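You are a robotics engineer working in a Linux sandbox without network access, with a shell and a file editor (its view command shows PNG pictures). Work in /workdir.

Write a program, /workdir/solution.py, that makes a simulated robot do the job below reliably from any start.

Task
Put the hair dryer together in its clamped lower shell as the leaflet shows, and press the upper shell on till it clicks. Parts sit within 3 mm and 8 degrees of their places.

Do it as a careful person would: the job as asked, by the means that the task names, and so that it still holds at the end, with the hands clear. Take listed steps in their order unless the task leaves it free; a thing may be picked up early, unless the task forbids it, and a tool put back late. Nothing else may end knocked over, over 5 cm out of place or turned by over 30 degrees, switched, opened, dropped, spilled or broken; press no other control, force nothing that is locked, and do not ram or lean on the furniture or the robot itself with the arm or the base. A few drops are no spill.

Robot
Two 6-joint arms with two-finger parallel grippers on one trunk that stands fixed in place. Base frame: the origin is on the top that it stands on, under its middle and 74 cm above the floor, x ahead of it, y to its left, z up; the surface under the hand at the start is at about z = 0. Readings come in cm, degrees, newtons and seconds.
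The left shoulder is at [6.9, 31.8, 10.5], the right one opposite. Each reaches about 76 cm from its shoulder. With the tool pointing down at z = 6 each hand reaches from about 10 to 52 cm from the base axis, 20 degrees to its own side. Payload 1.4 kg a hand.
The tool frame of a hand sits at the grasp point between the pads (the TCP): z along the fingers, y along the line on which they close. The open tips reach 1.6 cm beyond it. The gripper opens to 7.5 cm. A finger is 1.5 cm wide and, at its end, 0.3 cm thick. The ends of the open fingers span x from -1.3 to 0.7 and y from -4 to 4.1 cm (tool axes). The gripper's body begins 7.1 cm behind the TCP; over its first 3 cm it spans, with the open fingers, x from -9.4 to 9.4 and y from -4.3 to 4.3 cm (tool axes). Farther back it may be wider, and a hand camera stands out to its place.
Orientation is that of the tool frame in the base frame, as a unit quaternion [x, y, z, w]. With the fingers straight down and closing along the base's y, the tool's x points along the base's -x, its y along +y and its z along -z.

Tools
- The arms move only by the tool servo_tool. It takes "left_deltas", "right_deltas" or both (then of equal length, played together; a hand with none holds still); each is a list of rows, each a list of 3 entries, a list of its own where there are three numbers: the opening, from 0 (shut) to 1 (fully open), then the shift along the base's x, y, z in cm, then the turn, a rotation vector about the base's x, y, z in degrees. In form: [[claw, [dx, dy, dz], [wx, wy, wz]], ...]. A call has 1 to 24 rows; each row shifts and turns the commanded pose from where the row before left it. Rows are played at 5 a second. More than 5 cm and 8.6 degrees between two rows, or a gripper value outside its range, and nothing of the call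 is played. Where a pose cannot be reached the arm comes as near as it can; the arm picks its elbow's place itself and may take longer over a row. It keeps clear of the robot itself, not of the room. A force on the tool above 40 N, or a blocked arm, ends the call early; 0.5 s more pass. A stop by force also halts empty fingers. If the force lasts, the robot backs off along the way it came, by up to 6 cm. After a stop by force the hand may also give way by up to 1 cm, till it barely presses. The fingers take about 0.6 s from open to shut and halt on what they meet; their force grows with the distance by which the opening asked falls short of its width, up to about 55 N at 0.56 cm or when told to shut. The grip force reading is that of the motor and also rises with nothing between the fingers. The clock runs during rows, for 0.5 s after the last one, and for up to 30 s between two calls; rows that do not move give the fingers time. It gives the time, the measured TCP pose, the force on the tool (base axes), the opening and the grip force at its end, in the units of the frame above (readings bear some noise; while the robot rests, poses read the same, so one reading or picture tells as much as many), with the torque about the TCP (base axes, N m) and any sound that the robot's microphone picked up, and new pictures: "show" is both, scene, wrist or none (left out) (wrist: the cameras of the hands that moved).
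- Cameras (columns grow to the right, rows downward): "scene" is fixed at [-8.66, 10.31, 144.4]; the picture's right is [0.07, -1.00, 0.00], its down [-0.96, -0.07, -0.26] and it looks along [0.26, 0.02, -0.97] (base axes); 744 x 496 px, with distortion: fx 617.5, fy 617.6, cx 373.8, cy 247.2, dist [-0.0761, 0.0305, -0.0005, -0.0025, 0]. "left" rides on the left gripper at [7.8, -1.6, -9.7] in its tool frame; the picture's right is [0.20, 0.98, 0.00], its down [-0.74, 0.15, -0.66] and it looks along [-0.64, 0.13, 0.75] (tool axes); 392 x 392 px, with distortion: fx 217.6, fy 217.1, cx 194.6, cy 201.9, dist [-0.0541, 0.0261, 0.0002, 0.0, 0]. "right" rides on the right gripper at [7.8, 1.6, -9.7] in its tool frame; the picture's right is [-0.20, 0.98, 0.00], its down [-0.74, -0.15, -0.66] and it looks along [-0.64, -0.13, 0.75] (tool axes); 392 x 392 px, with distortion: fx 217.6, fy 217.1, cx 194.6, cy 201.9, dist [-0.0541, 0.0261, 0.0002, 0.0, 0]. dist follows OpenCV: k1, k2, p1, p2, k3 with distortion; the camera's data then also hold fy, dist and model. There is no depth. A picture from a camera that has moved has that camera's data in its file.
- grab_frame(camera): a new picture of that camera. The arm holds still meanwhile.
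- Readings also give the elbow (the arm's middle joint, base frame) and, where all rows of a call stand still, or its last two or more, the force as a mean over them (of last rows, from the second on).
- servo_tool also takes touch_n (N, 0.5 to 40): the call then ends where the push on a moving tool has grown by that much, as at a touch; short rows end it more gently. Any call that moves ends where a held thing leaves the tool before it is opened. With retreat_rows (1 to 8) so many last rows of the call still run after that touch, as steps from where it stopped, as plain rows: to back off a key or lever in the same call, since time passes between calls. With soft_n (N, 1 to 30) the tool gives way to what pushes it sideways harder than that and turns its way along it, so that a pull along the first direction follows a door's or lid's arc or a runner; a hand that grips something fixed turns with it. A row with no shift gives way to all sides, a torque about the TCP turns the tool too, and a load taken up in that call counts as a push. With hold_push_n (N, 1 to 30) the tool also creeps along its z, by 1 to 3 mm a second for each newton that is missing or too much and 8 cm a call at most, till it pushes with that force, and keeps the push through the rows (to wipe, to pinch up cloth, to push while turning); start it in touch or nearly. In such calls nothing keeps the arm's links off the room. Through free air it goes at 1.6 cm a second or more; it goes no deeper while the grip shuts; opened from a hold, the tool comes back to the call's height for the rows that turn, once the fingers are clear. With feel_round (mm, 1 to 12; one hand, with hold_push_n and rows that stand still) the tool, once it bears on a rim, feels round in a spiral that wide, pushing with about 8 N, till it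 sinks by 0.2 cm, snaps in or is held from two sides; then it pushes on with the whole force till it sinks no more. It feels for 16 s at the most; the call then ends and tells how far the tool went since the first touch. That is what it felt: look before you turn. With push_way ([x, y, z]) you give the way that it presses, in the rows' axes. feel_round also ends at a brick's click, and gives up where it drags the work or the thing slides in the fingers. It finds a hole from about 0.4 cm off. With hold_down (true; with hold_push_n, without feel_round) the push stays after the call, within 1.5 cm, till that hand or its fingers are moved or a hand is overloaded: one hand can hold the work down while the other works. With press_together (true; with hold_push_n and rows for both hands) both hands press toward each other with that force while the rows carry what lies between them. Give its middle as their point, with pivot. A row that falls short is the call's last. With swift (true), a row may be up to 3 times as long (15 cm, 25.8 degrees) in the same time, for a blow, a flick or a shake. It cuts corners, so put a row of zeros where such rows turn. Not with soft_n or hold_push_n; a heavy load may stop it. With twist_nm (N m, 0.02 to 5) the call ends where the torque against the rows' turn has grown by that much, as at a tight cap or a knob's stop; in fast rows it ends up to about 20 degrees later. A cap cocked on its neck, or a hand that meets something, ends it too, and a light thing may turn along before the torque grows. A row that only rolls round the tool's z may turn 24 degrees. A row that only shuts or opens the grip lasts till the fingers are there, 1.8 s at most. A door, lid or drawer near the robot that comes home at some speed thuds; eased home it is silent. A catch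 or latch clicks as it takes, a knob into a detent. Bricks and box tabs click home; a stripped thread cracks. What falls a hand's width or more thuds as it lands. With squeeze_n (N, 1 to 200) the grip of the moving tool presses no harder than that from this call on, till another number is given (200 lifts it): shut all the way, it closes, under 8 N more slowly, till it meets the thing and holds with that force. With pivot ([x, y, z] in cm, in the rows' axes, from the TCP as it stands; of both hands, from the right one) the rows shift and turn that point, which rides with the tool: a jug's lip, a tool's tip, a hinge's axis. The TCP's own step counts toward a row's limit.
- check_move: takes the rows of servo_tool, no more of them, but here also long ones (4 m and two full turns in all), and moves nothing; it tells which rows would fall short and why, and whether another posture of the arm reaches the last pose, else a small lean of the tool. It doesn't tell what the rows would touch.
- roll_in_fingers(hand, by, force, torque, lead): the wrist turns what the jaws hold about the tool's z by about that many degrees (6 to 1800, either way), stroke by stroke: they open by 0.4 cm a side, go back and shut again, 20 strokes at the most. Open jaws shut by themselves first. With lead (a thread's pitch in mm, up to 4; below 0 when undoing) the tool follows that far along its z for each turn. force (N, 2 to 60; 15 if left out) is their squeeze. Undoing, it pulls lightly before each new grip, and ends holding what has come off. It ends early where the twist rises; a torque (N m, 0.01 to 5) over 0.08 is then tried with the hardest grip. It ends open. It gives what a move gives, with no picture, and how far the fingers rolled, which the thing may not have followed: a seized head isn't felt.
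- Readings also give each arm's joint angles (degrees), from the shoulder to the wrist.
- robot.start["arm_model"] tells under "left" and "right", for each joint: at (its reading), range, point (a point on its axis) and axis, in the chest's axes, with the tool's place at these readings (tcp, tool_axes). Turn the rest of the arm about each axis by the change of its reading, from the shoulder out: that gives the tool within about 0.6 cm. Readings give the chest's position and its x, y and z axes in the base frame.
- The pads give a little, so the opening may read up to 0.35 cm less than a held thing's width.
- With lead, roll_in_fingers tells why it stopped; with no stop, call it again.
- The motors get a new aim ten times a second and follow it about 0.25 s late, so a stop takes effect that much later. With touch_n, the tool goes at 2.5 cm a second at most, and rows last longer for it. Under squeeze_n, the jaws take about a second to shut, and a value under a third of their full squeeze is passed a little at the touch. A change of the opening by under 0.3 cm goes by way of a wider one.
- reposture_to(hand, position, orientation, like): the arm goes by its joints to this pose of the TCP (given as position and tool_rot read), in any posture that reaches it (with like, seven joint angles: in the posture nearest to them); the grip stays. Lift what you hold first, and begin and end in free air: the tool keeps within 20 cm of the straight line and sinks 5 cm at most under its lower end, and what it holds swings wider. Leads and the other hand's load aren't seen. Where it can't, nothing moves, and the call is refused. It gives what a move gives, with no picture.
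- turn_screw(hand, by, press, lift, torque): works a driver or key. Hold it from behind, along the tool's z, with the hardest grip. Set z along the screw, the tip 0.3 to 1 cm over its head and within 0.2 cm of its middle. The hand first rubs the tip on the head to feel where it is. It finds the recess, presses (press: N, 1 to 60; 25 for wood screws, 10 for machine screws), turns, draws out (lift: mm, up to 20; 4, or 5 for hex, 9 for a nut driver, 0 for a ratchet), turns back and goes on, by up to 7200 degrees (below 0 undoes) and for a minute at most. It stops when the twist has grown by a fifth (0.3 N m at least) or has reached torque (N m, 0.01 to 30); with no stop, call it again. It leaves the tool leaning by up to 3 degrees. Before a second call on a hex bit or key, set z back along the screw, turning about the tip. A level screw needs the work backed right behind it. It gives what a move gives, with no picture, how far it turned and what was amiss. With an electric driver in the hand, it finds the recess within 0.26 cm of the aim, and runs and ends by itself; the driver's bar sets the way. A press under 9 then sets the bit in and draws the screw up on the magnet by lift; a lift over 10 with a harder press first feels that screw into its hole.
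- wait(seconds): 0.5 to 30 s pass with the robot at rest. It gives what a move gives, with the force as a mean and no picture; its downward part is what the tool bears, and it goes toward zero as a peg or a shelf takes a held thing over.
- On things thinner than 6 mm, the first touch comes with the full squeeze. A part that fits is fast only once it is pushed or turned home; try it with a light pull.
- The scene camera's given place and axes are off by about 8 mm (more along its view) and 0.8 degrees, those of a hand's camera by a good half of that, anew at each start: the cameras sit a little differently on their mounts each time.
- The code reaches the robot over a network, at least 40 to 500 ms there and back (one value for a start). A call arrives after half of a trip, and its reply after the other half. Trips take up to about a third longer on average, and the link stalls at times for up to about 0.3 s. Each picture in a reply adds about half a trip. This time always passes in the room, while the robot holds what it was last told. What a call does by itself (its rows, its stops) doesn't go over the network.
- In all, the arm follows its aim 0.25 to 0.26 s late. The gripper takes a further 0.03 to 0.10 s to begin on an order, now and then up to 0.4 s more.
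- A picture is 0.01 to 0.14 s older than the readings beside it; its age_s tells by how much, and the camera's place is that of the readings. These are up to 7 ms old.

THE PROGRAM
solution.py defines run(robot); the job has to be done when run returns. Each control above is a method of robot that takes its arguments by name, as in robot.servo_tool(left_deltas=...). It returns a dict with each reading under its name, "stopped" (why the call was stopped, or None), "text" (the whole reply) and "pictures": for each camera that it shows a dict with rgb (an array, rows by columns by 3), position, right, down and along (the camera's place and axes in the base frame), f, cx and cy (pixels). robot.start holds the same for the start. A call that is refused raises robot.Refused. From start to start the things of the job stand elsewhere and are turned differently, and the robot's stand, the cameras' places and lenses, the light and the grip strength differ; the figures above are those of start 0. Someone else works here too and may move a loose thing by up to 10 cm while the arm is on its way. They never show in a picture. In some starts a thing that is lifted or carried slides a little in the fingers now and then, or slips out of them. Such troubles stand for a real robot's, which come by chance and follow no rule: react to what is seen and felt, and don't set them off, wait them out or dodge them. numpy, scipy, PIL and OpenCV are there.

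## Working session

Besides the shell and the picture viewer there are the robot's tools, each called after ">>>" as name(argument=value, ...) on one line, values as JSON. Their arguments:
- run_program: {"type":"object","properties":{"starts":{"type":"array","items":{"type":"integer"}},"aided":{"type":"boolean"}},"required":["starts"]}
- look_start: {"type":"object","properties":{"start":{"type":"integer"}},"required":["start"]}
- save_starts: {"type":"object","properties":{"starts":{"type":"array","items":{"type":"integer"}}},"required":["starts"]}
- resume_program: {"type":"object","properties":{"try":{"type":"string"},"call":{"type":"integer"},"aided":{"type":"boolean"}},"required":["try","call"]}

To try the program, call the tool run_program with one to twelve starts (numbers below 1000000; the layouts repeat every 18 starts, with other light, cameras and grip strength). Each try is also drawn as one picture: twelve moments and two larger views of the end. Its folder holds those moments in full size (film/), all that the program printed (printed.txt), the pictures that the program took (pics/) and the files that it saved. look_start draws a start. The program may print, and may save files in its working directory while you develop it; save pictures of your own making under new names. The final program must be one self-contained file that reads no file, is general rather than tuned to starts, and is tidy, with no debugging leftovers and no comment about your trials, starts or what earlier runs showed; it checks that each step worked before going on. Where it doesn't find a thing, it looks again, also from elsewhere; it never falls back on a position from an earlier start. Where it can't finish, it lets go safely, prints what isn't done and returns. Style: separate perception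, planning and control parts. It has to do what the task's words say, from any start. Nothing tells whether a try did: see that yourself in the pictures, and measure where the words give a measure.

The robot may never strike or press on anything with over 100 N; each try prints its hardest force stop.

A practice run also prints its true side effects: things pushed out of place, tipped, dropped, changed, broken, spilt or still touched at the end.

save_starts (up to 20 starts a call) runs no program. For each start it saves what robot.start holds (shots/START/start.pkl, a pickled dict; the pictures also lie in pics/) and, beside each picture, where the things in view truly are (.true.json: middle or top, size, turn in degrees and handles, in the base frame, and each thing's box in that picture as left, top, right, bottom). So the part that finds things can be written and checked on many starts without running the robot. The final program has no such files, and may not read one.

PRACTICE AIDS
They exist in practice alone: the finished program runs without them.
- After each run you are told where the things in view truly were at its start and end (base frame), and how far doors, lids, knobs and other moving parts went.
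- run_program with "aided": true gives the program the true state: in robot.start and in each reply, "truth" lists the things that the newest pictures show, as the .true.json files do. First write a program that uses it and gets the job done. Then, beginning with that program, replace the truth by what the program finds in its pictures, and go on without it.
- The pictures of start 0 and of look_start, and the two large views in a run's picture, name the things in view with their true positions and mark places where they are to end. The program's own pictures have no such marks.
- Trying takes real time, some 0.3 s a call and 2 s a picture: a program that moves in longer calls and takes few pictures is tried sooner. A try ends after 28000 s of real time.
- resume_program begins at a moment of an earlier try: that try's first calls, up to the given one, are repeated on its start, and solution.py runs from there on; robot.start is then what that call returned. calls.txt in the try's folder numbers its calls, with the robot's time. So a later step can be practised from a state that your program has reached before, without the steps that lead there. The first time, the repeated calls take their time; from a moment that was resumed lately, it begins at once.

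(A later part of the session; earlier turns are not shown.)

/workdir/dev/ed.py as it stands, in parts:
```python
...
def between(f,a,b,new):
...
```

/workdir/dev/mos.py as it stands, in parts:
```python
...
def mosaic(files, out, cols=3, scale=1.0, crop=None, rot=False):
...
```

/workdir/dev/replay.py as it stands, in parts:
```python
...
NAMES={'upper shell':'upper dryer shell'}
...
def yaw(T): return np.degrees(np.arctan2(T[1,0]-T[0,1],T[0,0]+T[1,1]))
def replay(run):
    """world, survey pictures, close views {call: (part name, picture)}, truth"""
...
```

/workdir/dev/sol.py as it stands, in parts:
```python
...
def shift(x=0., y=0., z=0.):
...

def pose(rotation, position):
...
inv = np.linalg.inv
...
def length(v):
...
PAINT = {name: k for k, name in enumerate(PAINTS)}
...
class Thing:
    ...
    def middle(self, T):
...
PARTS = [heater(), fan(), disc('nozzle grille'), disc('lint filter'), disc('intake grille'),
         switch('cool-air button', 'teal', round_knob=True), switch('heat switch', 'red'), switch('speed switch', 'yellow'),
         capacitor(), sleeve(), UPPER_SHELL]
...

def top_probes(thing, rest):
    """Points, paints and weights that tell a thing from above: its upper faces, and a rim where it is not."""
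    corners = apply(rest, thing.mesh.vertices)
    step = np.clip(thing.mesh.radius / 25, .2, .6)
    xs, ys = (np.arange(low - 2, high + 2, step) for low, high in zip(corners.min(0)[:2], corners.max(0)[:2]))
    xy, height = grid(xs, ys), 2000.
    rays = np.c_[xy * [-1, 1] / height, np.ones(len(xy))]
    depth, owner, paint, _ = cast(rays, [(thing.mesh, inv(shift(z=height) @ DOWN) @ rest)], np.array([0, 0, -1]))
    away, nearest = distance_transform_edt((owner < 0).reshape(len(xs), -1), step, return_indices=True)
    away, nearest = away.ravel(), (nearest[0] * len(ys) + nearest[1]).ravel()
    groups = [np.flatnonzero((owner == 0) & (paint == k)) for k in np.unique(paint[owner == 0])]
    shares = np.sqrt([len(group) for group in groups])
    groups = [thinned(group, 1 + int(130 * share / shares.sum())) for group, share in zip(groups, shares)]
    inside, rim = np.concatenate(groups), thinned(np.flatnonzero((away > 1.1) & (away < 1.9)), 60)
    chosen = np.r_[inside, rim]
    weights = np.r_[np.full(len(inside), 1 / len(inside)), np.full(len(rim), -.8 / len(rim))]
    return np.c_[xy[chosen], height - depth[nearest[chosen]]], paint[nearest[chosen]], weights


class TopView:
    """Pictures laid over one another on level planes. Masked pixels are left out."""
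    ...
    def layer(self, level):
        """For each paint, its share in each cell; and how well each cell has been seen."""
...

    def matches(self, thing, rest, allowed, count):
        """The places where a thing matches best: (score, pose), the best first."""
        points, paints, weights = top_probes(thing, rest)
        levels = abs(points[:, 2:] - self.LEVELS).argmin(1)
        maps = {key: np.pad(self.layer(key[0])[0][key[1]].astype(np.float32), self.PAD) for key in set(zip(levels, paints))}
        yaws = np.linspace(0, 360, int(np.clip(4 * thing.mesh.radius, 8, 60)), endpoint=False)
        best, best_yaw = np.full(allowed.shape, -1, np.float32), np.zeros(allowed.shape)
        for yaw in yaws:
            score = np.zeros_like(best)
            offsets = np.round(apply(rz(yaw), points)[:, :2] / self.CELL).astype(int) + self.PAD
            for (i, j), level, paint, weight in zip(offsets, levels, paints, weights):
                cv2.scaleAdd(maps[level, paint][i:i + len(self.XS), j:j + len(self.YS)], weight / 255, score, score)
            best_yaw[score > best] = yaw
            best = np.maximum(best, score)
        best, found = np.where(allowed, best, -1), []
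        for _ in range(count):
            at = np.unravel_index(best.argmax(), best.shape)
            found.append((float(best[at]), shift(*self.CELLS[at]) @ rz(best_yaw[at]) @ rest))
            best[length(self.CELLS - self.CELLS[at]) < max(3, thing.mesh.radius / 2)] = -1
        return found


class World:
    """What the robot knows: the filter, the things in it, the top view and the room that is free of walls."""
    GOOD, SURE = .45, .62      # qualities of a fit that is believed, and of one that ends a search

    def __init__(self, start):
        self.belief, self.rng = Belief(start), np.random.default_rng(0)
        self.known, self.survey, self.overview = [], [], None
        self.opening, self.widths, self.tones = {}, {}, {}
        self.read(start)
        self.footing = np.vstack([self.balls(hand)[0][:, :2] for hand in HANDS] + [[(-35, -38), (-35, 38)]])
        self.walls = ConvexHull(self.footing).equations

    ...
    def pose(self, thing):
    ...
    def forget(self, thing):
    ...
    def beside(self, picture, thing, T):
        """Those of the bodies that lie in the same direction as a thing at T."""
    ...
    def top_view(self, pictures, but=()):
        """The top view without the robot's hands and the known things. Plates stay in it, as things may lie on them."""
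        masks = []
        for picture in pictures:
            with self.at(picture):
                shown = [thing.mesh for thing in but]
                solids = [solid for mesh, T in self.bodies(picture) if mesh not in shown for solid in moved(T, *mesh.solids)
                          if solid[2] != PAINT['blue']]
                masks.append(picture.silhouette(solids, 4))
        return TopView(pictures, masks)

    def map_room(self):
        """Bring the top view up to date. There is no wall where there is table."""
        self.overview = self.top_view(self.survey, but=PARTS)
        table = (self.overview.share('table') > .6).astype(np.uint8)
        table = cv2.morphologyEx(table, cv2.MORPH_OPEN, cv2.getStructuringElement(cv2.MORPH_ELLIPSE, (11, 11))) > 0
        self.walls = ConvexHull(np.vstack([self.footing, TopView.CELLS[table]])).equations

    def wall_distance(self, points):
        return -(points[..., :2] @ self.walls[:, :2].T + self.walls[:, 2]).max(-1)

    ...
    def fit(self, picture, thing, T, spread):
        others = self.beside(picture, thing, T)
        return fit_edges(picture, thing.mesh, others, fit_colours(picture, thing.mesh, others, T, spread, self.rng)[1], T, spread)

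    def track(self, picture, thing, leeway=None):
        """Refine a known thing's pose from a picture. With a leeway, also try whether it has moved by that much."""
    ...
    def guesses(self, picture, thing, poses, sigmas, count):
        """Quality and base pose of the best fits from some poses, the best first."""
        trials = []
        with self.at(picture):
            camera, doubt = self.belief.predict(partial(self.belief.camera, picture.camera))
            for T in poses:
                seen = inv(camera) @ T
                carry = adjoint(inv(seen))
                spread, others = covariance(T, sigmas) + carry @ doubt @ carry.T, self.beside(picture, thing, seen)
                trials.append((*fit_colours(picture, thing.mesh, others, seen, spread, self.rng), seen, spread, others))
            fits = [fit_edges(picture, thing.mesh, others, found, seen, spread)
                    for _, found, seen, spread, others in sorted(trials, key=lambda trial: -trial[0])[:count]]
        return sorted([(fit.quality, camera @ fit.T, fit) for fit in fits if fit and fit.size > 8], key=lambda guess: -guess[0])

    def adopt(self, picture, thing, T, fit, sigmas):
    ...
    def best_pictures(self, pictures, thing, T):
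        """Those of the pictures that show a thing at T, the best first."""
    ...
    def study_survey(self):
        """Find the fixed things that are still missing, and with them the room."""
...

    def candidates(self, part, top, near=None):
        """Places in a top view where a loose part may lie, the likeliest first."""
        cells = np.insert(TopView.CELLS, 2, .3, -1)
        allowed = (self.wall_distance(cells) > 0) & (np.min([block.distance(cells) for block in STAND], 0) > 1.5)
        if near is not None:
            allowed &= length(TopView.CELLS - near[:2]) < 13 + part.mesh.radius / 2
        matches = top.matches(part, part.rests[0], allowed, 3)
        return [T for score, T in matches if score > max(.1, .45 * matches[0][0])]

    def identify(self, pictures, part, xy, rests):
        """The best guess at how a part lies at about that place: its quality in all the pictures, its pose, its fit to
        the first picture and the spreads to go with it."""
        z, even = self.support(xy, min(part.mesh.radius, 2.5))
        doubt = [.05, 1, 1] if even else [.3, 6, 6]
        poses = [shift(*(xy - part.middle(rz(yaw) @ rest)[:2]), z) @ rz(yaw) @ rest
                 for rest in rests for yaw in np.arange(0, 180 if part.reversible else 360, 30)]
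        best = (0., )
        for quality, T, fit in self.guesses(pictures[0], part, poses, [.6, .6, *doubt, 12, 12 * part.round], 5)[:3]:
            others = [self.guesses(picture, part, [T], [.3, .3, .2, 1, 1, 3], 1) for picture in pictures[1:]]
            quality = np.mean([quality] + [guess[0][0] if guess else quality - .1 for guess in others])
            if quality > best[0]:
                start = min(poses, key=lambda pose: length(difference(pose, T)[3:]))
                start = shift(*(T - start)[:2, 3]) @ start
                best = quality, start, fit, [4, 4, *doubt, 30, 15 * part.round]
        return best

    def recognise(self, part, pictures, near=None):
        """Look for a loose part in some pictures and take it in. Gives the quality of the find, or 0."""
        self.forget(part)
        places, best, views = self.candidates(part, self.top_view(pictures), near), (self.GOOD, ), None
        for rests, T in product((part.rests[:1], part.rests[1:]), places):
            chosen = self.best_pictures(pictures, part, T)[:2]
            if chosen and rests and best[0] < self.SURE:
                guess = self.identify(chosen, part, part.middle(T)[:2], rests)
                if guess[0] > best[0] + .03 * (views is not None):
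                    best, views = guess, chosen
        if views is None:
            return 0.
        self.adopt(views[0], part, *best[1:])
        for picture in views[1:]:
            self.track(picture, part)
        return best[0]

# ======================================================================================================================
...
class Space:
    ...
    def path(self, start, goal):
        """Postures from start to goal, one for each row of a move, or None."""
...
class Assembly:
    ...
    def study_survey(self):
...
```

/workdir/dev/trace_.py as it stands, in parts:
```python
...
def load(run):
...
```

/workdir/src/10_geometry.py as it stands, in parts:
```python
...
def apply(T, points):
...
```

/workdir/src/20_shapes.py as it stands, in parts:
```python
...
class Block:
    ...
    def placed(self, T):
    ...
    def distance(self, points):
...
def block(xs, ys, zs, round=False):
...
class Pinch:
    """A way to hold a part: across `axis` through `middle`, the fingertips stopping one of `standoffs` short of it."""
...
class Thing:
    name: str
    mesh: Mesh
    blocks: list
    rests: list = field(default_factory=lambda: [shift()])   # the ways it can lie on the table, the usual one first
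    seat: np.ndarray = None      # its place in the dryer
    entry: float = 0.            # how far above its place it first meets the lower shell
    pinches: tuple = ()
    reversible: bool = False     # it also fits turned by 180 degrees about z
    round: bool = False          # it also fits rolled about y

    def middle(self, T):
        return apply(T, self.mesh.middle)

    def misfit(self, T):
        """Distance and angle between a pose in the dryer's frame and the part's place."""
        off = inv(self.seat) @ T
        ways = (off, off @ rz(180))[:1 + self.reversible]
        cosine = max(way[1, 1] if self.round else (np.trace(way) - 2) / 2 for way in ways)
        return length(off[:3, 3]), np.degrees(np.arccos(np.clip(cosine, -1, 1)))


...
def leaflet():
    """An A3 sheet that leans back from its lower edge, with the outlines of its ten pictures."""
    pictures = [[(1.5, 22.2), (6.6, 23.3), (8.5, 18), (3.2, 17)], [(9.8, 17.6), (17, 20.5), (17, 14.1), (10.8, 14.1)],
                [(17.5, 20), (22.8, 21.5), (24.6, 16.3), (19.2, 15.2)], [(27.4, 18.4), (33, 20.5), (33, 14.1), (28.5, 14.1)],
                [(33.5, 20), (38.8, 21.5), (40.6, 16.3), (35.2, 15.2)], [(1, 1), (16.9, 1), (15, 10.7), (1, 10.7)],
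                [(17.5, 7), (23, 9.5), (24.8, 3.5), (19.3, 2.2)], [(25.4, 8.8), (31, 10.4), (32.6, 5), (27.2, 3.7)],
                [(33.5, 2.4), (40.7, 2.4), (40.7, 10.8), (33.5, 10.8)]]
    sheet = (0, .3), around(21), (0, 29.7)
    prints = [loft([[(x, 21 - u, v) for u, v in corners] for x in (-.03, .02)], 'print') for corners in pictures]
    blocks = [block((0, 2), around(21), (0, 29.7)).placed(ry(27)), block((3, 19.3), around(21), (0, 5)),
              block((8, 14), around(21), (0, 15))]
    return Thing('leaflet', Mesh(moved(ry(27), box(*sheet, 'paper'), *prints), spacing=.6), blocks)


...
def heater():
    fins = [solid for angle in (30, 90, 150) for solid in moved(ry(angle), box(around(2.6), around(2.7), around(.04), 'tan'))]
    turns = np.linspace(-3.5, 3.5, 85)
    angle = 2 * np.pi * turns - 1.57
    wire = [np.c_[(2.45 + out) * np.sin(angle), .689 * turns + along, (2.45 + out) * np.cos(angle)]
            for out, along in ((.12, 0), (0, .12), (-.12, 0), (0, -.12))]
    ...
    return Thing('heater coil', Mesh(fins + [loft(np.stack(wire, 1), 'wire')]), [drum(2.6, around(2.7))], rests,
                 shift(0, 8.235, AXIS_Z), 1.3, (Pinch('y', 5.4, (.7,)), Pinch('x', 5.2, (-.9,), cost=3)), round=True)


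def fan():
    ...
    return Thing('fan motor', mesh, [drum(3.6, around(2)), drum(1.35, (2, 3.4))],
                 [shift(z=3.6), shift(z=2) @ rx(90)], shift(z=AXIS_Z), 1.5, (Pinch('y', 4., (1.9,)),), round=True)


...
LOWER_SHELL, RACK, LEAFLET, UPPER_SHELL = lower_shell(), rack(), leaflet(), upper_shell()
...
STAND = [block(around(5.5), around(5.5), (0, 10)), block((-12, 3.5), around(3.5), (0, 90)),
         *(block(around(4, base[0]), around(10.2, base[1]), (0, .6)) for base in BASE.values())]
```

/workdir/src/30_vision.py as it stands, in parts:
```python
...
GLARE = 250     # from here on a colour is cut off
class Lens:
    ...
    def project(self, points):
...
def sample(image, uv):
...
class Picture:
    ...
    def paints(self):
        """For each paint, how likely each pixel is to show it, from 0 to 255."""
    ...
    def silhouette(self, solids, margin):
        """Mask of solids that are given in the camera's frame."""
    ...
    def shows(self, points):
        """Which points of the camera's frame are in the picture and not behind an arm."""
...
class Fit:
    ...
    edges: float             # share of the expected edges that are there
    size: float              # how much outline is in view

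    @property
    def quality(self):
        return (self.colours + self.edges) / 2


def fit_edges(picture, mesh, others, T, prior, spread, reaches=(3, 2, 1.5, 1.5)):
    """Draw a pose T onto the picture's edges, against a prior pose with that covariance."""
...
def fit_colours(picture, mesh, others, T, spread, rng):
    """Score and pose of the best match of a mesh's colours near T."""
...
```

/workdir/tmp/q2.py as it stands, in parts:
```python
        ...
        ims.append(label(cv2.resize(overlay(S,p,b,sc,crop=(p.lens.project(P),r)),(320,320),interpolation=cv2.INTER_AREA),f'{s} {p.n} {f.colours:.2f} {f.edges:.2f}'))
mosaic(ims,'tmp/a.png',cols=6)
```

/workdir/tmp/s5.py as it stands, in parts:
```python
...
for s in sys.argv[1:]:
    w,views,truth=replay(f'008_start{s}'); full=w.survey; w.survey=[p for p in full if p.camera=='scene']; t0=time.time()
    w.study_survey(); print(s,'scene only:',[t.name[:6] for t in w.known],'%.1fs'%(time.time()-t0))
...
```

```bash
cd /workdir && cat tmp/o1.txt tmp/o2.txt
```

```text
0 scene only: ['lower ', 'rack', 'nozzle', 'lint f', 'intake', 'leafle'] 5.7s
   rack [1.34 0.61] -0
   leaflet [1.76 0.65] 0
   upper sh q0.87 [ 0.94  0.47 -0.18] yaw 0 tilt 0 2.6s
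   cool-air q0.84 [ 0.4  -0.17 -0.05] yaw -1 tilt 0 1.2s
   heat swi q0.80 [ 1.29  0.72 -0.05] yaw -0 tilt 0 1.2s
   speed sw q0.61 [-37.72 -36.09  -0.05] yaw -3 tilt 0 3.0s
   capacito q0.55 [-55.71  48.31  -0.2 ] yaw 69 tilt 90 2.2s
   heater coil NOT FOUND [17.3, 35.2, 2.6]
   fan moto q0.92 [ 1.3   0.78 -0.01] yaw -1 tilt 9 2.1s
   cord sle q0.45 [-33.05   8.68   0.11] yaw -125 tilt 17 3.2s
3 scene only: ['lower ', 'rack', 'nozzle', 'lint f', 'intake', 'leafle'] 6.0s
   rack [0.75 0.3 ] 0
   leaflet [1.77 0.34] 1
   upper sh q0.86 [1.11 0.78 0.16] yaw 1 tilt 1 2.2s
   cool-air q0.85 [ 1.2   0.39 -0.04] yaw 0 tilt 1 1.1s
   heat swi q0.80 [ 1.64 -0.1  -0.05] yaw -16 tilt 0 1.1s
   speed sw q0.87 [ 1.39  0.4  -0.05] yaw 2 tilt 1 1.1s
   capacito q0.84 [ 1.29  0.32 -0.06] yaw 1 tilt 1 0.6s
   heater c q0.53 [0.78 0.77 0.  ] yaw 6 tilt 3 6.6s
   fan motor NOT FOUND [35.1, 48.3, 3.6]
   cord sle q0.93 [ 1.57 -0.08 -0.  ] yaw 0 tilt 0 0.9s
5 scene only: ['lower ', 'rack', 'nozzle', 'lint f', 'intake', 'leafle'] 4.3s
   rack [0.29 0.15] 0
   leaflet [0.96 0.14] -0
   upper sh q0.91 [0.2  1.36 0.13] yaw 2 tilt 0 2.1s
   cool-air q0.86 [ 0.31  0.31 -0.05] yaw 0 tilt 0 1.2s
   heat swi q0.79 [0.33 0.27 0.05] yaw 4 tilt 5 1.0s
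   speed sw q0.62 [-53.15 -27.72  -0.05] yaw -45 tilt 1 1.3s
   capacito q0.57 [-39.71  26.6   -0.65] yaw 2 tilt 0 2.0s
   heater coil NOT FOUND [20.8, 58.3, 2.6]
   fan moto q0.66 [0.29 0.35 0.02] yaw 1 tilt 10 1.7s
   cord sle q0.52 [-24.15  65.43  -0.07] yaw -164 tilt 17 2.3s
8 scene only: ['lower ', 'rack', 'nozzle', 'lint f', 'intake', 'leafle'] 4.0s
   rack [0.9  0.57] 1
   leaflet [2.08 0.87] 1
   upper sh q0.90 [1.63 0.2  0.11] yaw 1 tilt 0 1.8s
   cool-air q0.77 [ 1.15 -0.35 -0.07] yaw 1 tilt 0 0.8s
   heat swi q0.82 [ 1.53  0.24 -0.07] yaw 1 tilt 0 0.9s
   speed sw q0.90 [ 0.94 -0.28 -0.05] yaw -1 tilt 0 0.9s
   capacito q0.81 [ 0.98 -0.82 -0.05] yaw -1 tilt 0 0.6s
   heater coil NOT FOUND [57.9, 52.5, 2.6]
   fan moto q0.64 [0.79 0.36 0.02] yaw 1 tilt 8 2.6s
   cord sle q0.82 [ 1.11 -0.4  -0.01] yaw -0 tilt 0 0.8s
9 scene only: ['lower ', 'rack', 'nozzle', 'lint f', 'intake', 'leafle'] 5.9s
   rack [ 0.53 -0.07] 1
   leaflet [0.09 0.7 ] 0
   upper sh q0.87 [0.36 0.69 0.07] yaw 1 tilt 0 2.0s
   cool-air q0.88 [ 0.66  0.37 -0.05] yaw -2 tilt 0 1.0s
   heat swi q0.88 [ 0.67  0.29 -0.05] yaw 0 tilt 0 1.0s
   speed sw q0.84 [ 0.53  0.35 -0.05] yaw 1 tilt 0 1.0s
   capacito q0.76 [ 0.38  0.46 -0.05] yaw 2 tilt 0 0.7s
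   heater c q0.65 [ 0.31 -0.04 -0.  ] yaw 0 tilt 2 1.9s
   fan moto q0.77 [ 0.69  0.04 -0.  ] yaw -0 tilt 1 2.0s
   cord sle q0.80 [ 0.27  0.28 -0.01] yaw 1 tilt 0 1.3s
11 scene only: ['lower ', 'rack', 'nozzle', 'lint f', 'intake', 'leafle'] 5.1s
   rack [-0.97  0.12] 0
   leaflet [0.01 0.26] 0
   upper sh q0.75 [ 0.13  0.55 -0.07] yaw 3 tilt 1 2.6s
   cool-air q0.95 [-0.73  0.08 -0.05] yaw 0 tilt 0 1.1s
   heat swi q0.89 [-0.8   0.12 -0.05] yaw -2 tilt 0 1.1s
   speed sw q0.83 [-0.92  0.17 -0.05] yaw 5 tilt 0 1.1s
   capacito q0.56 [-47.23  70.96  -0.85] yaw -82 tilt 90 2.1s
   heater c q0.63 [-1.49  0.15 -0.04] yaw 1 tilt 3 1.7s
   fan moto q0.75 [-1.25 -0.13  0.  ] yaw 0 tilt 4 1.9s
   cord sle q0.51 [-46.43  17.54   0.  ] yaw -29 tilt 0 3.0s
13 scene only: ['lower ', 'rack', 'nozzle', 'lint f', 'intake', 'leafle'] 4.7s
   rack [ 0.23 -0.03] 0
   leaflet [0.91 0.13] -0
   upper sh q0.87 [-0.26 -0.88  0.11] yaw -1 tilt 1 2.2s
   cool-air q0.91 [-0.09  0.08 -0.05] yaw 1 tilt 0 1.0s
   heat swi q0.80 [ 0.02 -0.05 -0.05] yaw -0 tilt 1 1.1s
   speed sw q0.87 [-0.23  0.01 -0.05] yaw -4 tilt 0 1.0s
   capacito q0.63 [-54.89  85.6   -0.5 ] yaw -5 tilt 90 1.5s
   heater c q0.50 [0.17 0.01 0.01] yaw 1 tilt 6 6.3s
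   fan moto q0.83 [-0.03 -0.17 -0.  ] yaw 1 tilt 6 1.8s
   cord sle q0.90 [-0.63 -0.64  0.  ] yaw -1 tilt 0 1.5s
15 scene only: ['lower ', 'rack', 'nozzle', 'lint f', 'intake', 'leafle'] 5.2s
   rack [0.18 0.76] -1
   leaflet [1.09 0.42] -1
   upper sh q0.86 [ 1.18  0.29 -0.25] yaw 1 tilt 0 2.2s
   cool-air q0.81 [ 1.3  -0.04 -0.05] yaw -2 tilt 0 1.1s
   heat swi q0.75 [ 1.04  0.38 -0.06] yaw 1 tilt 1 1.1s
   speed sw q0.77 [ 0.56  0.68 -0.05] yaw 1 tilt 0 1.1s
   capacito q0.77 [ 1.1   0.22 -0.26] yaw 1 tilt 2 1.1s
   heater c q0.46 [ 0.63  0.35 -0.  ] yaw 1 tilt 4 5.0s
   fan motor NOT FOUND [25.9, 58.7, 3.6]
   cord sle q0.83 [ 0.69  0.7  -0.02] yaw 0 tilt 0 1.9s
```

```bash
cd /workdir && python - <<'E'
import sys; sys.path.insert(0,'dev'); from ed import *
sub('src/40_world.py',
("""        self.walls = ConvexHull(np.vstack([self.footing, TopView.CELLS[table]])).equations
""","""        self.walls = ConvexHull(np.vstack([self.footing, TopView.CELLS[table]])).equations
        edges = ConvexHull(np.vstack([[(3, -40), (3, 40), (10, 0)], TopView.CELLS[table]])).equations
        self.tabletop = (TopView.CELLS @ edges[:, :2].T + edges[:, 2]).max(-1) < 0
"""),
("self.known, self.survey, self.overview = [], [], None","self.known, self.survey, self.overview, self.tabletop = [], [], None, None"),
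("allowed = (self.wall_distance(cells) > 0) & (np.min","allowed = self.tabletop & (np.min"))
E
cat src/*.py > dev/sol.py
cat > tmp/s6.py <<'E'
import sys,time; sys.path.insert(0,'dev')
from replay import *
for s in sys.argv[1:]:
    w,views,truth=replay(f'008_start{s}'); w.study_survey()
    for p in w.survey:
        for th in (S.LOWER_SHELL,S.RACK,S.LEAFLET):
            if th in w.known and w.best_pictures([p],th,w.pose(th)): w.track(p,th)
    w.study_survey(); out=s
    for part in [S.UPPER_SHELL]+S.PARTS[5:9]+S.PARTS[:2]+S.PARTS[9:10]:
        t=truth.get(NAMES.get(part.name,part.name)); per=180 if part.reversible else 360
        def rep(q):
            if not q: return 'NONE'
            T=w.pose(part); return 'q%.2f e%.1f y%.0f'%(q,S.length((part.middle(T)-t['centre'])[:2]),(yaw(T)-t['yaw']-90+per/2)%per-per/2)
        top=w.top_view(w.survey); cells=np.insert(S.TopView.CELLS,2,.3,-1)
        m=top.matches(part,part.rests[0],w.tabletop,3)
        q=w.recognise(part,w.survey); a=rep(q)
        close=[p for n,p in views.values() if n==part.name]
        b=rep(w.recognise(part,close,np.array(t['centre']))) if close else '-'
        if part in S.PARTS[:2] or 'NONE' in a+b or float(a.split()[1][1:])>2.5 or q<.6: print(s,part.name[:6],'|',a,'|',b,len(close),'|',' '.join('%.2f(%.0f)'%(sc,S.length((part.middle(T)-t['centre'])[:2])) for sc,T in m))
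E
export OMP_NUM_THREADS=1; (python tmp/s6.py 0 3 5 8 > tmp/o1.txt 2>&1 & python tmp/s6.py 9 11 13 15 > tmp/o2.txt 2>&1; wait); cat tmp/o1.txt tmp/o2.txt
```

```text
0 heater | q0.63 e0.9 y-1 | q0.63 e0.8 y-0 2 | 0.60(1) 0.40(60) 0.36(52)
0 fan mo | q0.92 e1.0 y-1 | q0.89 e0.9 y-1 1 | 0.75(1) 0.54(52) 0.54(64)
3 heater | q0.53 e1.3 y6 | q0.62 e0.9 y1 2 | 0.74(53) 0.60(53) 0.54(53)
3 fan mo | NONE | q0.61 e0.2 y1 1 | 0.64(36) 0.63(94) 0.62(91)
5 heater | q0.58 e0.2 y1 | q0.56 e0.4 y-0 2 | 0.55(0) 0.41(83) 0.40(23)
5 fan mo | q0.69 e0.6 y0 | q0.66 e0.6 y-0 1 | 0.67(0) 0.62(18) 0.59(59)
8 heater | q0.46 e2.2 y-70 | q0.59 e1.0 y2 2 | 0.76(54) 0.65(53) 0.46(52)
8 fan mo | NONE | q0.56 e0.3 y-0 1 | 0.71(64) 0.63(64) 0.60(69)
9 heater | q0.66 e0.0 y-0 | - 0 | 0.66(1) 0.42(7) 0.39(47)
9 fan mo | q0.76 e0.4 y-0 | - 0 | 0.68(1) 0.43(94) 0.36(79)
11 heater | q0.63 e2.2 y3 | q0.60 e2.6 y1 2 | 0.56(2) 0.44(30) 0.40(86)
11 fan mo | q0.70 e33.4 y-172 | q0.66 e2.8 y1 1 | 0.63(33) 0.62(3) 0.58(110)
13 heater | q0.50 e0.4 y1 | q0.55 e0.7 y-0 2 | 0.66(42) 0.62(0) 0.48(43)
13 fan mo | q0.83 e0.3 y-0 | q0.64 e0.6 y-0 1 | 0.64(1) 0.59(49) 0.53(96)
15 heater | q0.45 e0.6 y180 | q0.49 e0.9 y2 2 | 0.62(49) 0.41(1) 0.39(41)
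15 fan mo | NONE | q0.57 e3.0 y70 1 | 0.63(54) 0.54(100) 0.53(88)
```

```bash
cd /workdir && cat > tmp/s7.py <<'E'
import sys,time; sys.path.insert(0,'dev')
from replay import *
ims=[]
for s in sys.argv[1:]:
    w,views,truth=replay(f'008_start{s}'); w.study_survey()
    for p in w.survey:
        for th in (S.LOWER_SHELL,S.RACK,S.LEAFLET):
            if th in w.known and w.best_pictures([p],th,w.pose(th)): w.track(p,th)
    w.study_survey(); w.recognise(S.UPPER_SHELL,w.survey); top=w.top_view(w.survey)
    cells=np.insert(S.TopView.CELLS,2,3,-1); tot=0; den=1e-3
    for p,m in zip(top.pictures,top.masks):
        P=S.apply(S.inv(p.pose),cells); uv=p.lens.project(P); wt=p.shows(P)*(S.sample(m.astype(np.uint8),uv)==0)*np.clip(p.lens.focal[0]*(p.pose[2,3]-3)/np.square(P).sum(-1),0,8)**2
        tot=tot+S.sample(p.raw,uv)*wt[...,None]*(np.exp(5.2-p.table[0])); den=den+wt
    im=np.clip(tot/den[...,None],0,255).astype(np.uint8); im[~w.tabletop]//=2; im=cv2.resize(im,None,fx=2.5,fy=2.5)
    for part,c in ((S.PARTS[0],(255,0,0)),(S.PARTS[1],(0,0,255))):
        for sc,T in top.matches(part,part.rests[0],w.tabletop,4):
            u=((part.middle(T)[:2]-S.TopView.CELLS[0,0])*5).astype(int); cv2.circle(im,(int(u[1]),int(u[0])),22,c,1)
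    ims.append(im[::-1,::-1].copy())
mosaic(ims,'tmp/a.png',cols=2)
E
rm tmp/a.png; python tmp/s7.py 3 8 11 15
```

```text
(no output)
```

View /workdir/tmp/a.png

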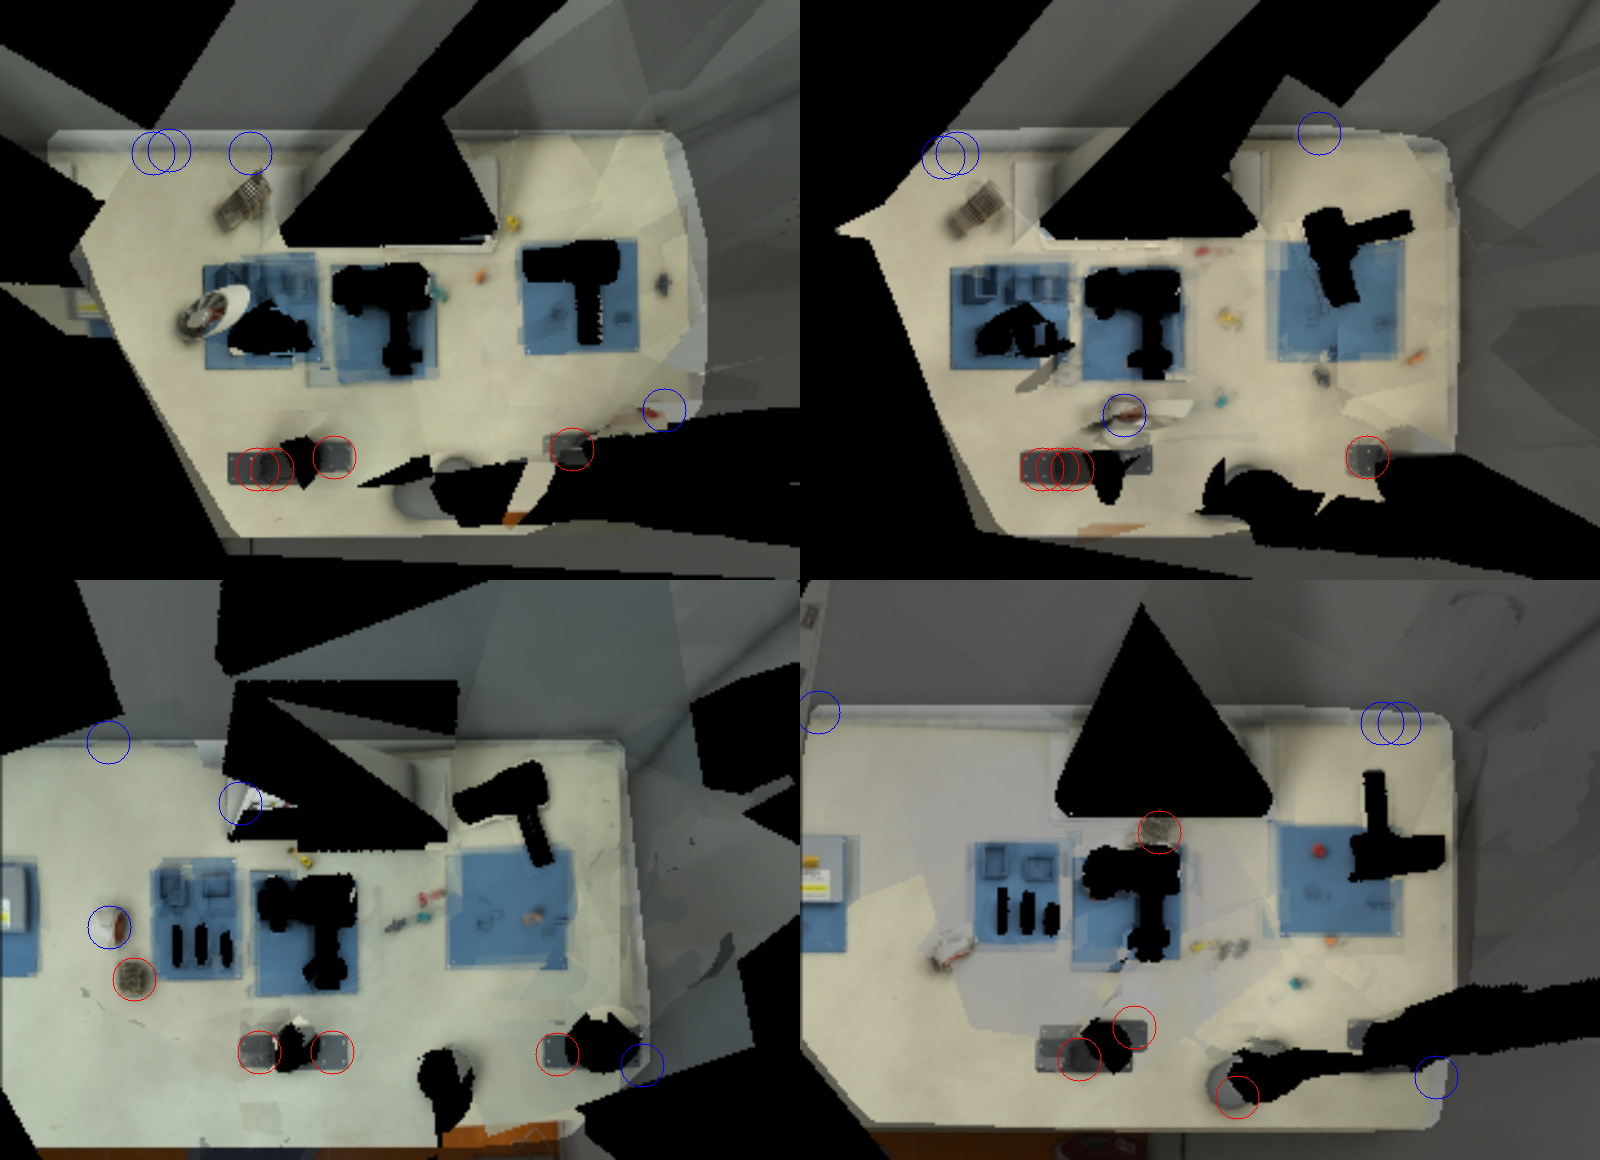

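```bash
cd /workdir && python - <<'E'
import sys; sys.path.insert(0,'dev'); from ed import *
sub('src/20_shapes.py',
("    round: bool = False          # it also fits rolled about y\n","    round: bool = False          # it also fits rolled about y\n    clarity: float = .82         # how well its mesh agrees with a good picture of it\n"),
("cost=3)), round=True)","cost=3)), round=True, clarity=.6)"),
("(Pinch('y', 4., (1.9,)),), round=True)","(Pinch('y', 4., (1.9,)),), round=True, clarity=.68)"),
("spacing=.6), blocks)","spacing=.6), blocks, clarity=.62)"))
sub('src/30_vision.py',
("""    size: float              # how much outline is in view

    @property
    def quality(self):
        return (self.colours + self.edges) / 2
""","""    size: float              # how much outline is in view
    quality: float = 0.      # both agreements against those of a good picture
"""))
sub('src/40_world.py',
("GOOD, SURE = .45, .62 ","GOOD, SURE = .6, .85  "),
("masks.append(picture.silhouette(solids, 4))","masks.append(picture.silhouette(solids, 4) | (picture.raw.min(-1) > GLARE))"),
("""        others = self.beside(picture, thing, T)
        return fit_edges(picture, thing.mesh, others, fit_colours(picture, thing.mesh, others, T, spread, self.rng)[1], T, spread)
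""","""        others = self.beside(picture, thing, T)
        return rated_fit(picture, thing, others, fit_colours(picture, thing.mesh, others, T, spread, self.rng)[1], T, spread)
"""),
("fits = [fit_edges(picture, thing.mesh, others, found, seen, spread)","fits = [rated_fit(picture, thing, others, found, seen, spread)"),
("def top_probes(thing, rest):",'''def rated_fit(picture, thing, others, T, prior, spread):
    fit = fit_edges(picture, thing.mesh, others, T, prior, spread)
    if fit:
        fit.quality = np.sqrt(max(fit.colours, 0) * fit.edges) / thing.clarity
    return fit


def top_probes(thing, rest):'''),
("""        self.tabletop = (TopView.CELLS @ edges[:, :2].T + edges[:, 2]).max(-1) < 0
""","""        self.inland = -(TopView.CELLS @ edges[:, :2].T + edges[:, 2]).max(-1)
"""),("self.overview, self.tabletop =","self.overview, self.inland ="),
("else quality - .1 for","else quality - .15 for"))
between('src/40_world.py',"    def candidates(self","    def identify(self",'''    def candidates(self, part, pictures, near=None):
        """Places where a loose part may lie, by all the pictures together and by the last one alone."""
        cells, fixed = np.insert(TopView.CELLS, 2, .3, -1), [block.placed(self.pose(LEAFLET)) for block in LEAFLET.blocks
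                                                              if LEAFLET in self.known]
        allowed = np.min([block.distance(cells) for block in STAND + fixed] + [self.inland], 0) > min(part.mesh.radius / 2, 3)
        if near is not None:
            allowed &= length(TopView.CELLS - near[:2]) < 13 + part.mesh.radius / 2
        places = []
        for group in [pictures] + [pictures[-1:]] * (len(pictures) > 1):
            matches = self.top_view(group).matches(part, part.rests[0], allowed, 3)
            places += [part.middle(T) for score, T in matches if score > max(.1, .6 * matches[0][0])]
        places += [] if near is None else [near]
        return [place for k, place in enumerate(places) if all(length(place - earlier) > 1.2 for earlier in places[:k])]

''')
between('src/40_world.py',"    def recognise(self",None,'''    def recognise(self, part, pictures, near=None):
        """Look for a loose part in some pictures and take it in. Gives the quality of the find, or 0."""
        self.forget(part)
        places, best, views = self.candidates(part, pictures, near), (self.GOOD, ), None
        for rests, handicap in ((part.rests[:1], 0.), (part.rests[1:], .04)):
            for place in places if rests and best[0] < self.SURE + .1 else ():
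                chosen = self.best_pictures(pictures, part, shift(*place - part.mesh.middle))[:2]
                quality, *guess = self.identify(chosen, part, place[:2], rests) if chosen else (0., )
                if quality - handicap > best[0]:
                    best, views = (quality - handicap, *guess), chosen
        if views is None:
            return 0.
        self.adopt(views[0], part, *best[1:])
        for picture in views[1:]:
            self.track(picture, part)
        return best[0]
''')
E
cat src/*.py > dev/sol.py
sed -i 's/w.tabletop/w.inland>2/; s/q=w.recognise(part,w.survey)/q=w.recognise(part,w.survey[::-1][:-1])/; s/or q<.6/or q<.8/' tmp/s6.py
export OMP_NUM_THREADS=1; time (python tmp/s6.py 0 3 5 8 > tmp/o1.txt 2>&1 & python tmp/s6.py 9 11 13 15 > tmp/o2.txt 2>&1; wait); cat tmp/o1.txt tmp/o2.txt
```

```text
0 heater | q1.03 e1.0 y-2 | q0.94 e0.7 y178 2 | 0.58(1) 0.40(60) 0.32(16)
0 fan mo | q1.35 e0.9 y-1 | q1.31 e0.9 y-1 1 | 0.75(1) 0.55(64) 0.51(53)
3 heater | q0.89 e1.3 y6 | q1.01 e0.9 y1 2 | 0.74(53) 0.60(53) 0.54(53)
3 fan mo | NONE | q0.89 e0.2 y1 1 | 0.65(36) 0.63(94) 0.61(91)
5 capaci | q0.80 e0.3 y2 | q0.70 e0.3 y1 1 | 0.58(0) 0.34(50) 0.12(39)
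5 heater | q0.94 e0.2 y1 | q0.92 e0.4 y1 2 | 0.55(0) 0.40(83) 0.39(23)
5 fan mo | q1.03 e0.6 y0 | q0.95 e0.6 y-1 1 | 0.68(0) 0.62(18) 0.50(31)
8 heater | q0.63 e1.2 y173 | q0.93 e1.3 y2 2 | 0.75(54) 0.66(53) 0.47(52)
8 fan mo | NONE | q0.80 e1.1 y-0 1 | 0.70(64) 0.64(65) 0.63(64)
9 heater | q1.11 e0.0 y0 | - 0 | 0.66(1) 0.42(7) 0.39(47)
9 fan mo | q1.12 e0.4 y-0 | - 0 | 0.68(1) 0.32(56) 0.30(20)
11 capaci | q0.76 e0.7 y1 | q0.93 e0.8 y3 1 | 0.55(0) 0.11(45) 0.09(43)
11 heater | q1.01 e2.2 y3 | q0.97 e2.6 y1 2 | 0.56(2) 0.45(30) 0.41(86)
11 fan mo | q1.12 e2.4 y2 | q0.98 e2.8 y1 1 | 0.62(33) 0.62(3) 0.56(34)
13 heater | q0.78 e0.6 y-179 | q0.92 e0.7 y-0 2 | 0.62(0) 0.46(41) 0.40(24)
13 fan mo | q1.20 e0.3 y-0 | q0.94 e0.7 y-0 1 | 0.64(0) 0.59(49) 0.51(57)
15 heater | q0.82 e0.6 y4 | q0.80 e0.5 y2 2 | 0.62(49) 0.44(1) 0.39(50)
15 fan mo | NONE | q0.87 e1.0 y-1 1 | 0.62(54) 0.54(1) 0.53(88)
real	4m19.944s
user	8m1.736s
sys	0m1.848s
```

```bash
cd /workdir && cat > tmp/s8.py <<'E'
import sys,time,cProfile,pstats; sys.path.insert(0,'dev')
from replay import *
ims=[]
for s in sys.argv[1:]:
    w,views,truth=replay(f'008_start{s}'); w.survey=[p for p in w.survey if p.camera=='scene']; w.study_survey(); part=S.PARTS[1]
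    for p in w.survey:
        c=p.lens.project(S.apply(S.inv(p.pose),np.array(truth[part.name]['centre'],float))).astype(int); sl=np.s_[max(c[1]-40,0):c[1]+40,max(c[0]-40,0):c[0]+40]
        ims.append(cv2.resize(p.raw[sl],(320,320),interpolation=cv2.INTER_CUBIC))
        m=np.stack([p.paints[S.PAINT['cream']],p.paints[S.PAINT['table']],255*np.isfinite(p.cover).astype(np.uint8)],-1); ims.append(cv2.resize(m[sl],(320,320),interpolation=0))
    pr=cProfile.Profile(); pr.enable(); print(s,[x.round() for x in w.candidates(part,w.survey)],truth[part.name]['centre'],w.recognise(part,w.survey)); pr.disable()
pstats.Stats(pr).sort_stats('cumtime').print_stats(22)
mosaic(ims,'tmp/a.png',cols=4)
E
rm tmp/a.png; python tmp/s8.py 3 8 15 | cut -c1-150 | grep -v '^$'
```

```text
3 [array([69., 55.,  4.]), array([67., 57.,  4.]), array([69., 51.,  4.])] [35.1, 48.3, 3.6] 0.0
8 [array([71., 59.,  4.]), array([19., 25.,  4.]), array([69., 62.,  4.])] [16.2, 24.5, 3.6] 0.9280479160656978
15 [array([ 19., -37.,   4.]), array([38., 85.,  4.]), array([64., 39.,  4.])] [25.9, 58.7, 3.6] 0.0
         745941 function calls (740058 primitive calls) in 4.381 seconds
   Ordered by: cumulative time
   List reduced from 325 to 22 due to restriction <22>
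   ncalls  tottime  percall  cumtime  percall filename:lineno(function)
        1    0.000    0.000    3.938    3.938 /workdir/dev/sol.py:1272(recognise)
        6    0.001    0.000    3.499    0.583 /workdir/dev/sol.py:1255(identify)
       23    0.002    0.000    3.463    0.151 /workdir/dev/sol.py:1188(guesses)
       89    0.002    0.000    2.087    0.023 /workdir/dev/sol.py:798(fit_colours)
      205    0.025    0.000    1.618    0.008 /workdir/dev/sol.py:716(__init__)
      295    0.060    0.000    1.611    0.005 /workdir/dev/sol.py:670(__init__)
      501    0.644    0.001    1.587    0.003 /workdir/dev/sol.py:638(cast)
       47    0.000    0.000    1.262    0.027 /workdir/dev/sol.py:947(rated_fit)
       47    0.025    0.001    1.261    0.027 /workdir/dev/sol.py:777(fit_edges)
        2    0.000    0.000    0.878    0.439 /workdir/dev/sol.py:1241(candidates)
    31674    0.867    0.000    0.867    0.000 {method 'reduce' of 'numpy.ufunc' objects}
      159    0.177    0.001    0.807    0.005 /workdir/dev/sol.py:746(search)
        4    0.043    0.011    0.697    0.174 /workdir/dev/sol.py:1001(matches)
      838    0.277    0.000    0.515    0.001 /workdir/dev/sol.py:742(scores)
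       28    0.036    0.001    0.473    0.017 /workdir/dev/sol.py:983(layer)
    19855    0.012    0.000    0.392    0.000 {method 'sum' of 'numpy.ndarray' objects}
     6611    0.257    0.000    0.344    0.000 /workdir/dev/sol.py:533(_bend)
     2651    0.090    0.000    0.310    0.000 /workdir/dev/sol.py:539(project)
     2162    0.003    0.000    0.273    0.000 {method 'min' of 'numpy.ndarray' objects}
     2514    0.084    0.000    0.236    0.000 /workdir/dev/sol.py:743(<genexpr>)
```

View /workdir/tmp/a.png

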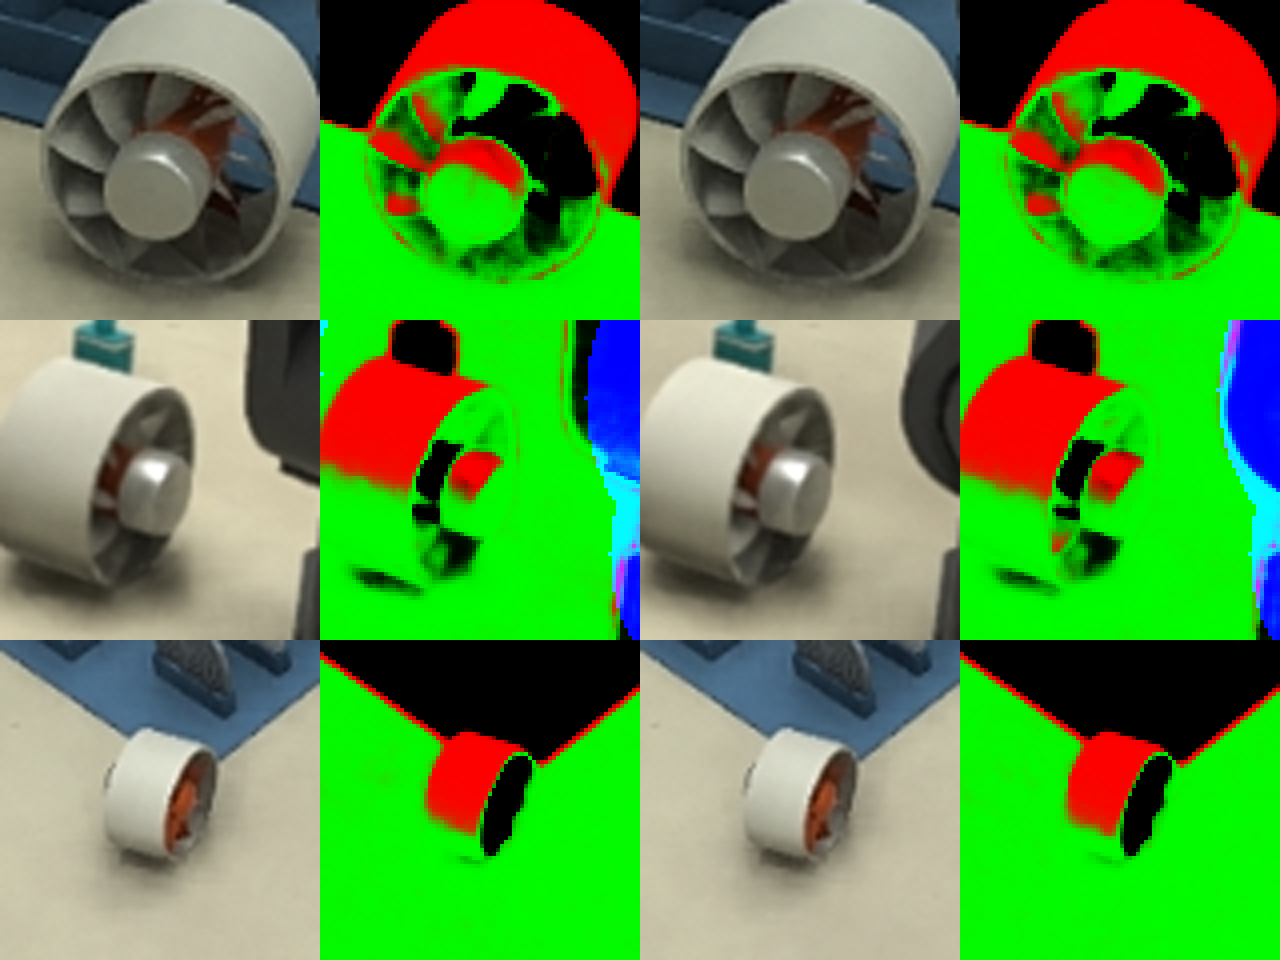

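```bash
cd /workdir && python - <<'E'
import sys; sys.path.insert(0,'dev'); from ed import *
sub('src/40_world.py',
("""        maps = {key: np.pad(self.layer(key[0])[0][key[1]].astype(np.float32), self.PAD) for key in set(zip(levels, paints))}
""","""        maps = {key: np.pad(self.spots(*key, 2.4 * thing.mesh.radius), self.PAD) for key in set(zip(levels, paints))}
"""),
("""    def matches(self, thing""","""    def spots(self, level, paint, size):
        \"\"\"A paint's share without the areas that are wider than that.\"\"\"
        shares, seen = self.layer(level)
        areas = np.where(seen > .5, shares[paint] / (1 - .3 / (seen + .31)), 255).astype(np.float32)
        areas = cv2.morphologyEx(areas, cv2.MORPH_OPEN, np.ones((int(max(size, 8) / self.CELL) | 1,) * 2, np.uint8))
        return np.maximum(shares[paint] - areas, 0)

    def matches(self, thing"""))
E
cat src/*.py > dev/sol.py; python tmp/s8.py 3 8 15 | head -3; python - <<'E'
import pickle,numpy as np
for s in range(24):
    p=pickle.load(open(f'/workdir/shots/{s}/start.pkl','rb'))['pictures']
    print(s,np.round(p['scene']['position']),np.round(p['scene']['along'],2),round(p['scene']['f']),[int(100*(p[c]['rgb'].min(-1)>250).mean()) for c in ('scene','left','right')],end=' |\n'[1+s%2])
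E
```

```text
3 [array([35., 48.,  4.]), array([57., 38.,  4.]), array([54., 38.,  4.])] [35.1, 48.3, 3.6] 1.121838752703007
8 [array([19., 25.,  4.]), array([56., 50.,  4.]), array([60., 50.,  4.])] [16.2, 24.5, 3.6] 0.9164085206712604
15 [array([38., 85.,  4.]), array([46., 86.,  4.]), array([28., 58.,  4.])] [25.9, 58.7, 3.6] 1.1769659831634676
0 [ -9.  10. 144.] [ 0.26  0.02 -0.97] 618 [0, 0, 0]|1 [  1.  15. 113.] [ 0.23 -0.01 -0.97] 550 [0, 0, 0]
2 [-17. 122.  55.] [ 0.34 -0.87 -0.36] 618 [0, 0, 0]|3 [-1. 98. 42.] [ 0.43 -0.84 -0.33] 618 [0, 0, 0]
4 [ -0.  23. 116.] [ 0.24 -0.03 -0.97] 618 [0, 1, 0]|5 [ -3.  15. 110.] [ 0.3  -0.04 -0.95] 567 [0, 0, 0]
6 [  2.  18. 115.] [ 0.21 -0.02 -0.98] 567 [0, 0, 0]|7 [-8.  2. 63.] [ 0.61  0.12 -0.78] 333 [0, 0, 0]
8 [  9. 106.  38.] [ 0.35 -0.89 -0.28] 618 [0, 0, 0]|9 [ 59. -28. 115.] [-0.13  0.24 -0.96] 569 [0, 1, 0]
10 [-16. 136.  47.] [ 0.34 -0.89 -0.31] 618 [0, 0, 0]|11 [  3.  10. 109.] [ 0.22  0.08 -0.97] 547 [0, 0, 0]
12 [  0.  16. 110.] [ 0.22 -0.02 -0.97] 578 [0, 0, 0]|13 [ -9. -20. 107.] [ 0.3   0.19 -0.94] 536 [0, 0, 0]
14 [ -4.  21. 114.] [ 0.3  -0.08 -0.95] 541 [0, 0, 0]|15 [-59. 122. 118.] [ 0.49 -0.62 -0.62] 618 [0, 15, 0]
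16 [  4. -15. 108.] [ 0.17  0.23 -0.96] 563 [0, 0, 0]|17 [-38. 126. 115.] [ 0.38 -0.67 -0.64] 618 [0, 0, 0]
18 [ -8. -26.  98.] [ 0.37  0.37 -0.85] 520 [0, 0, 0]|19 [-36.  95. 102.] [ 0.44 -0.56 -0.7 ] 618 [0, 0, 0]
20 [-28. 121.  38.] [ 0.48 -0.85 -0.21] 618 [0, 0, 0]|21 [ -3. -23. 113.] [ 0.18  0.15 -0.97] 392 [0, 0, 0]
22 [-18. 108. 109.] [ 0.33 -0.61 -0.72] 618 [0, 0, 0]|23 [15. 81. 89.] [ 0.21 -0.58 -0.79] 415 [0, 0, 0]
```

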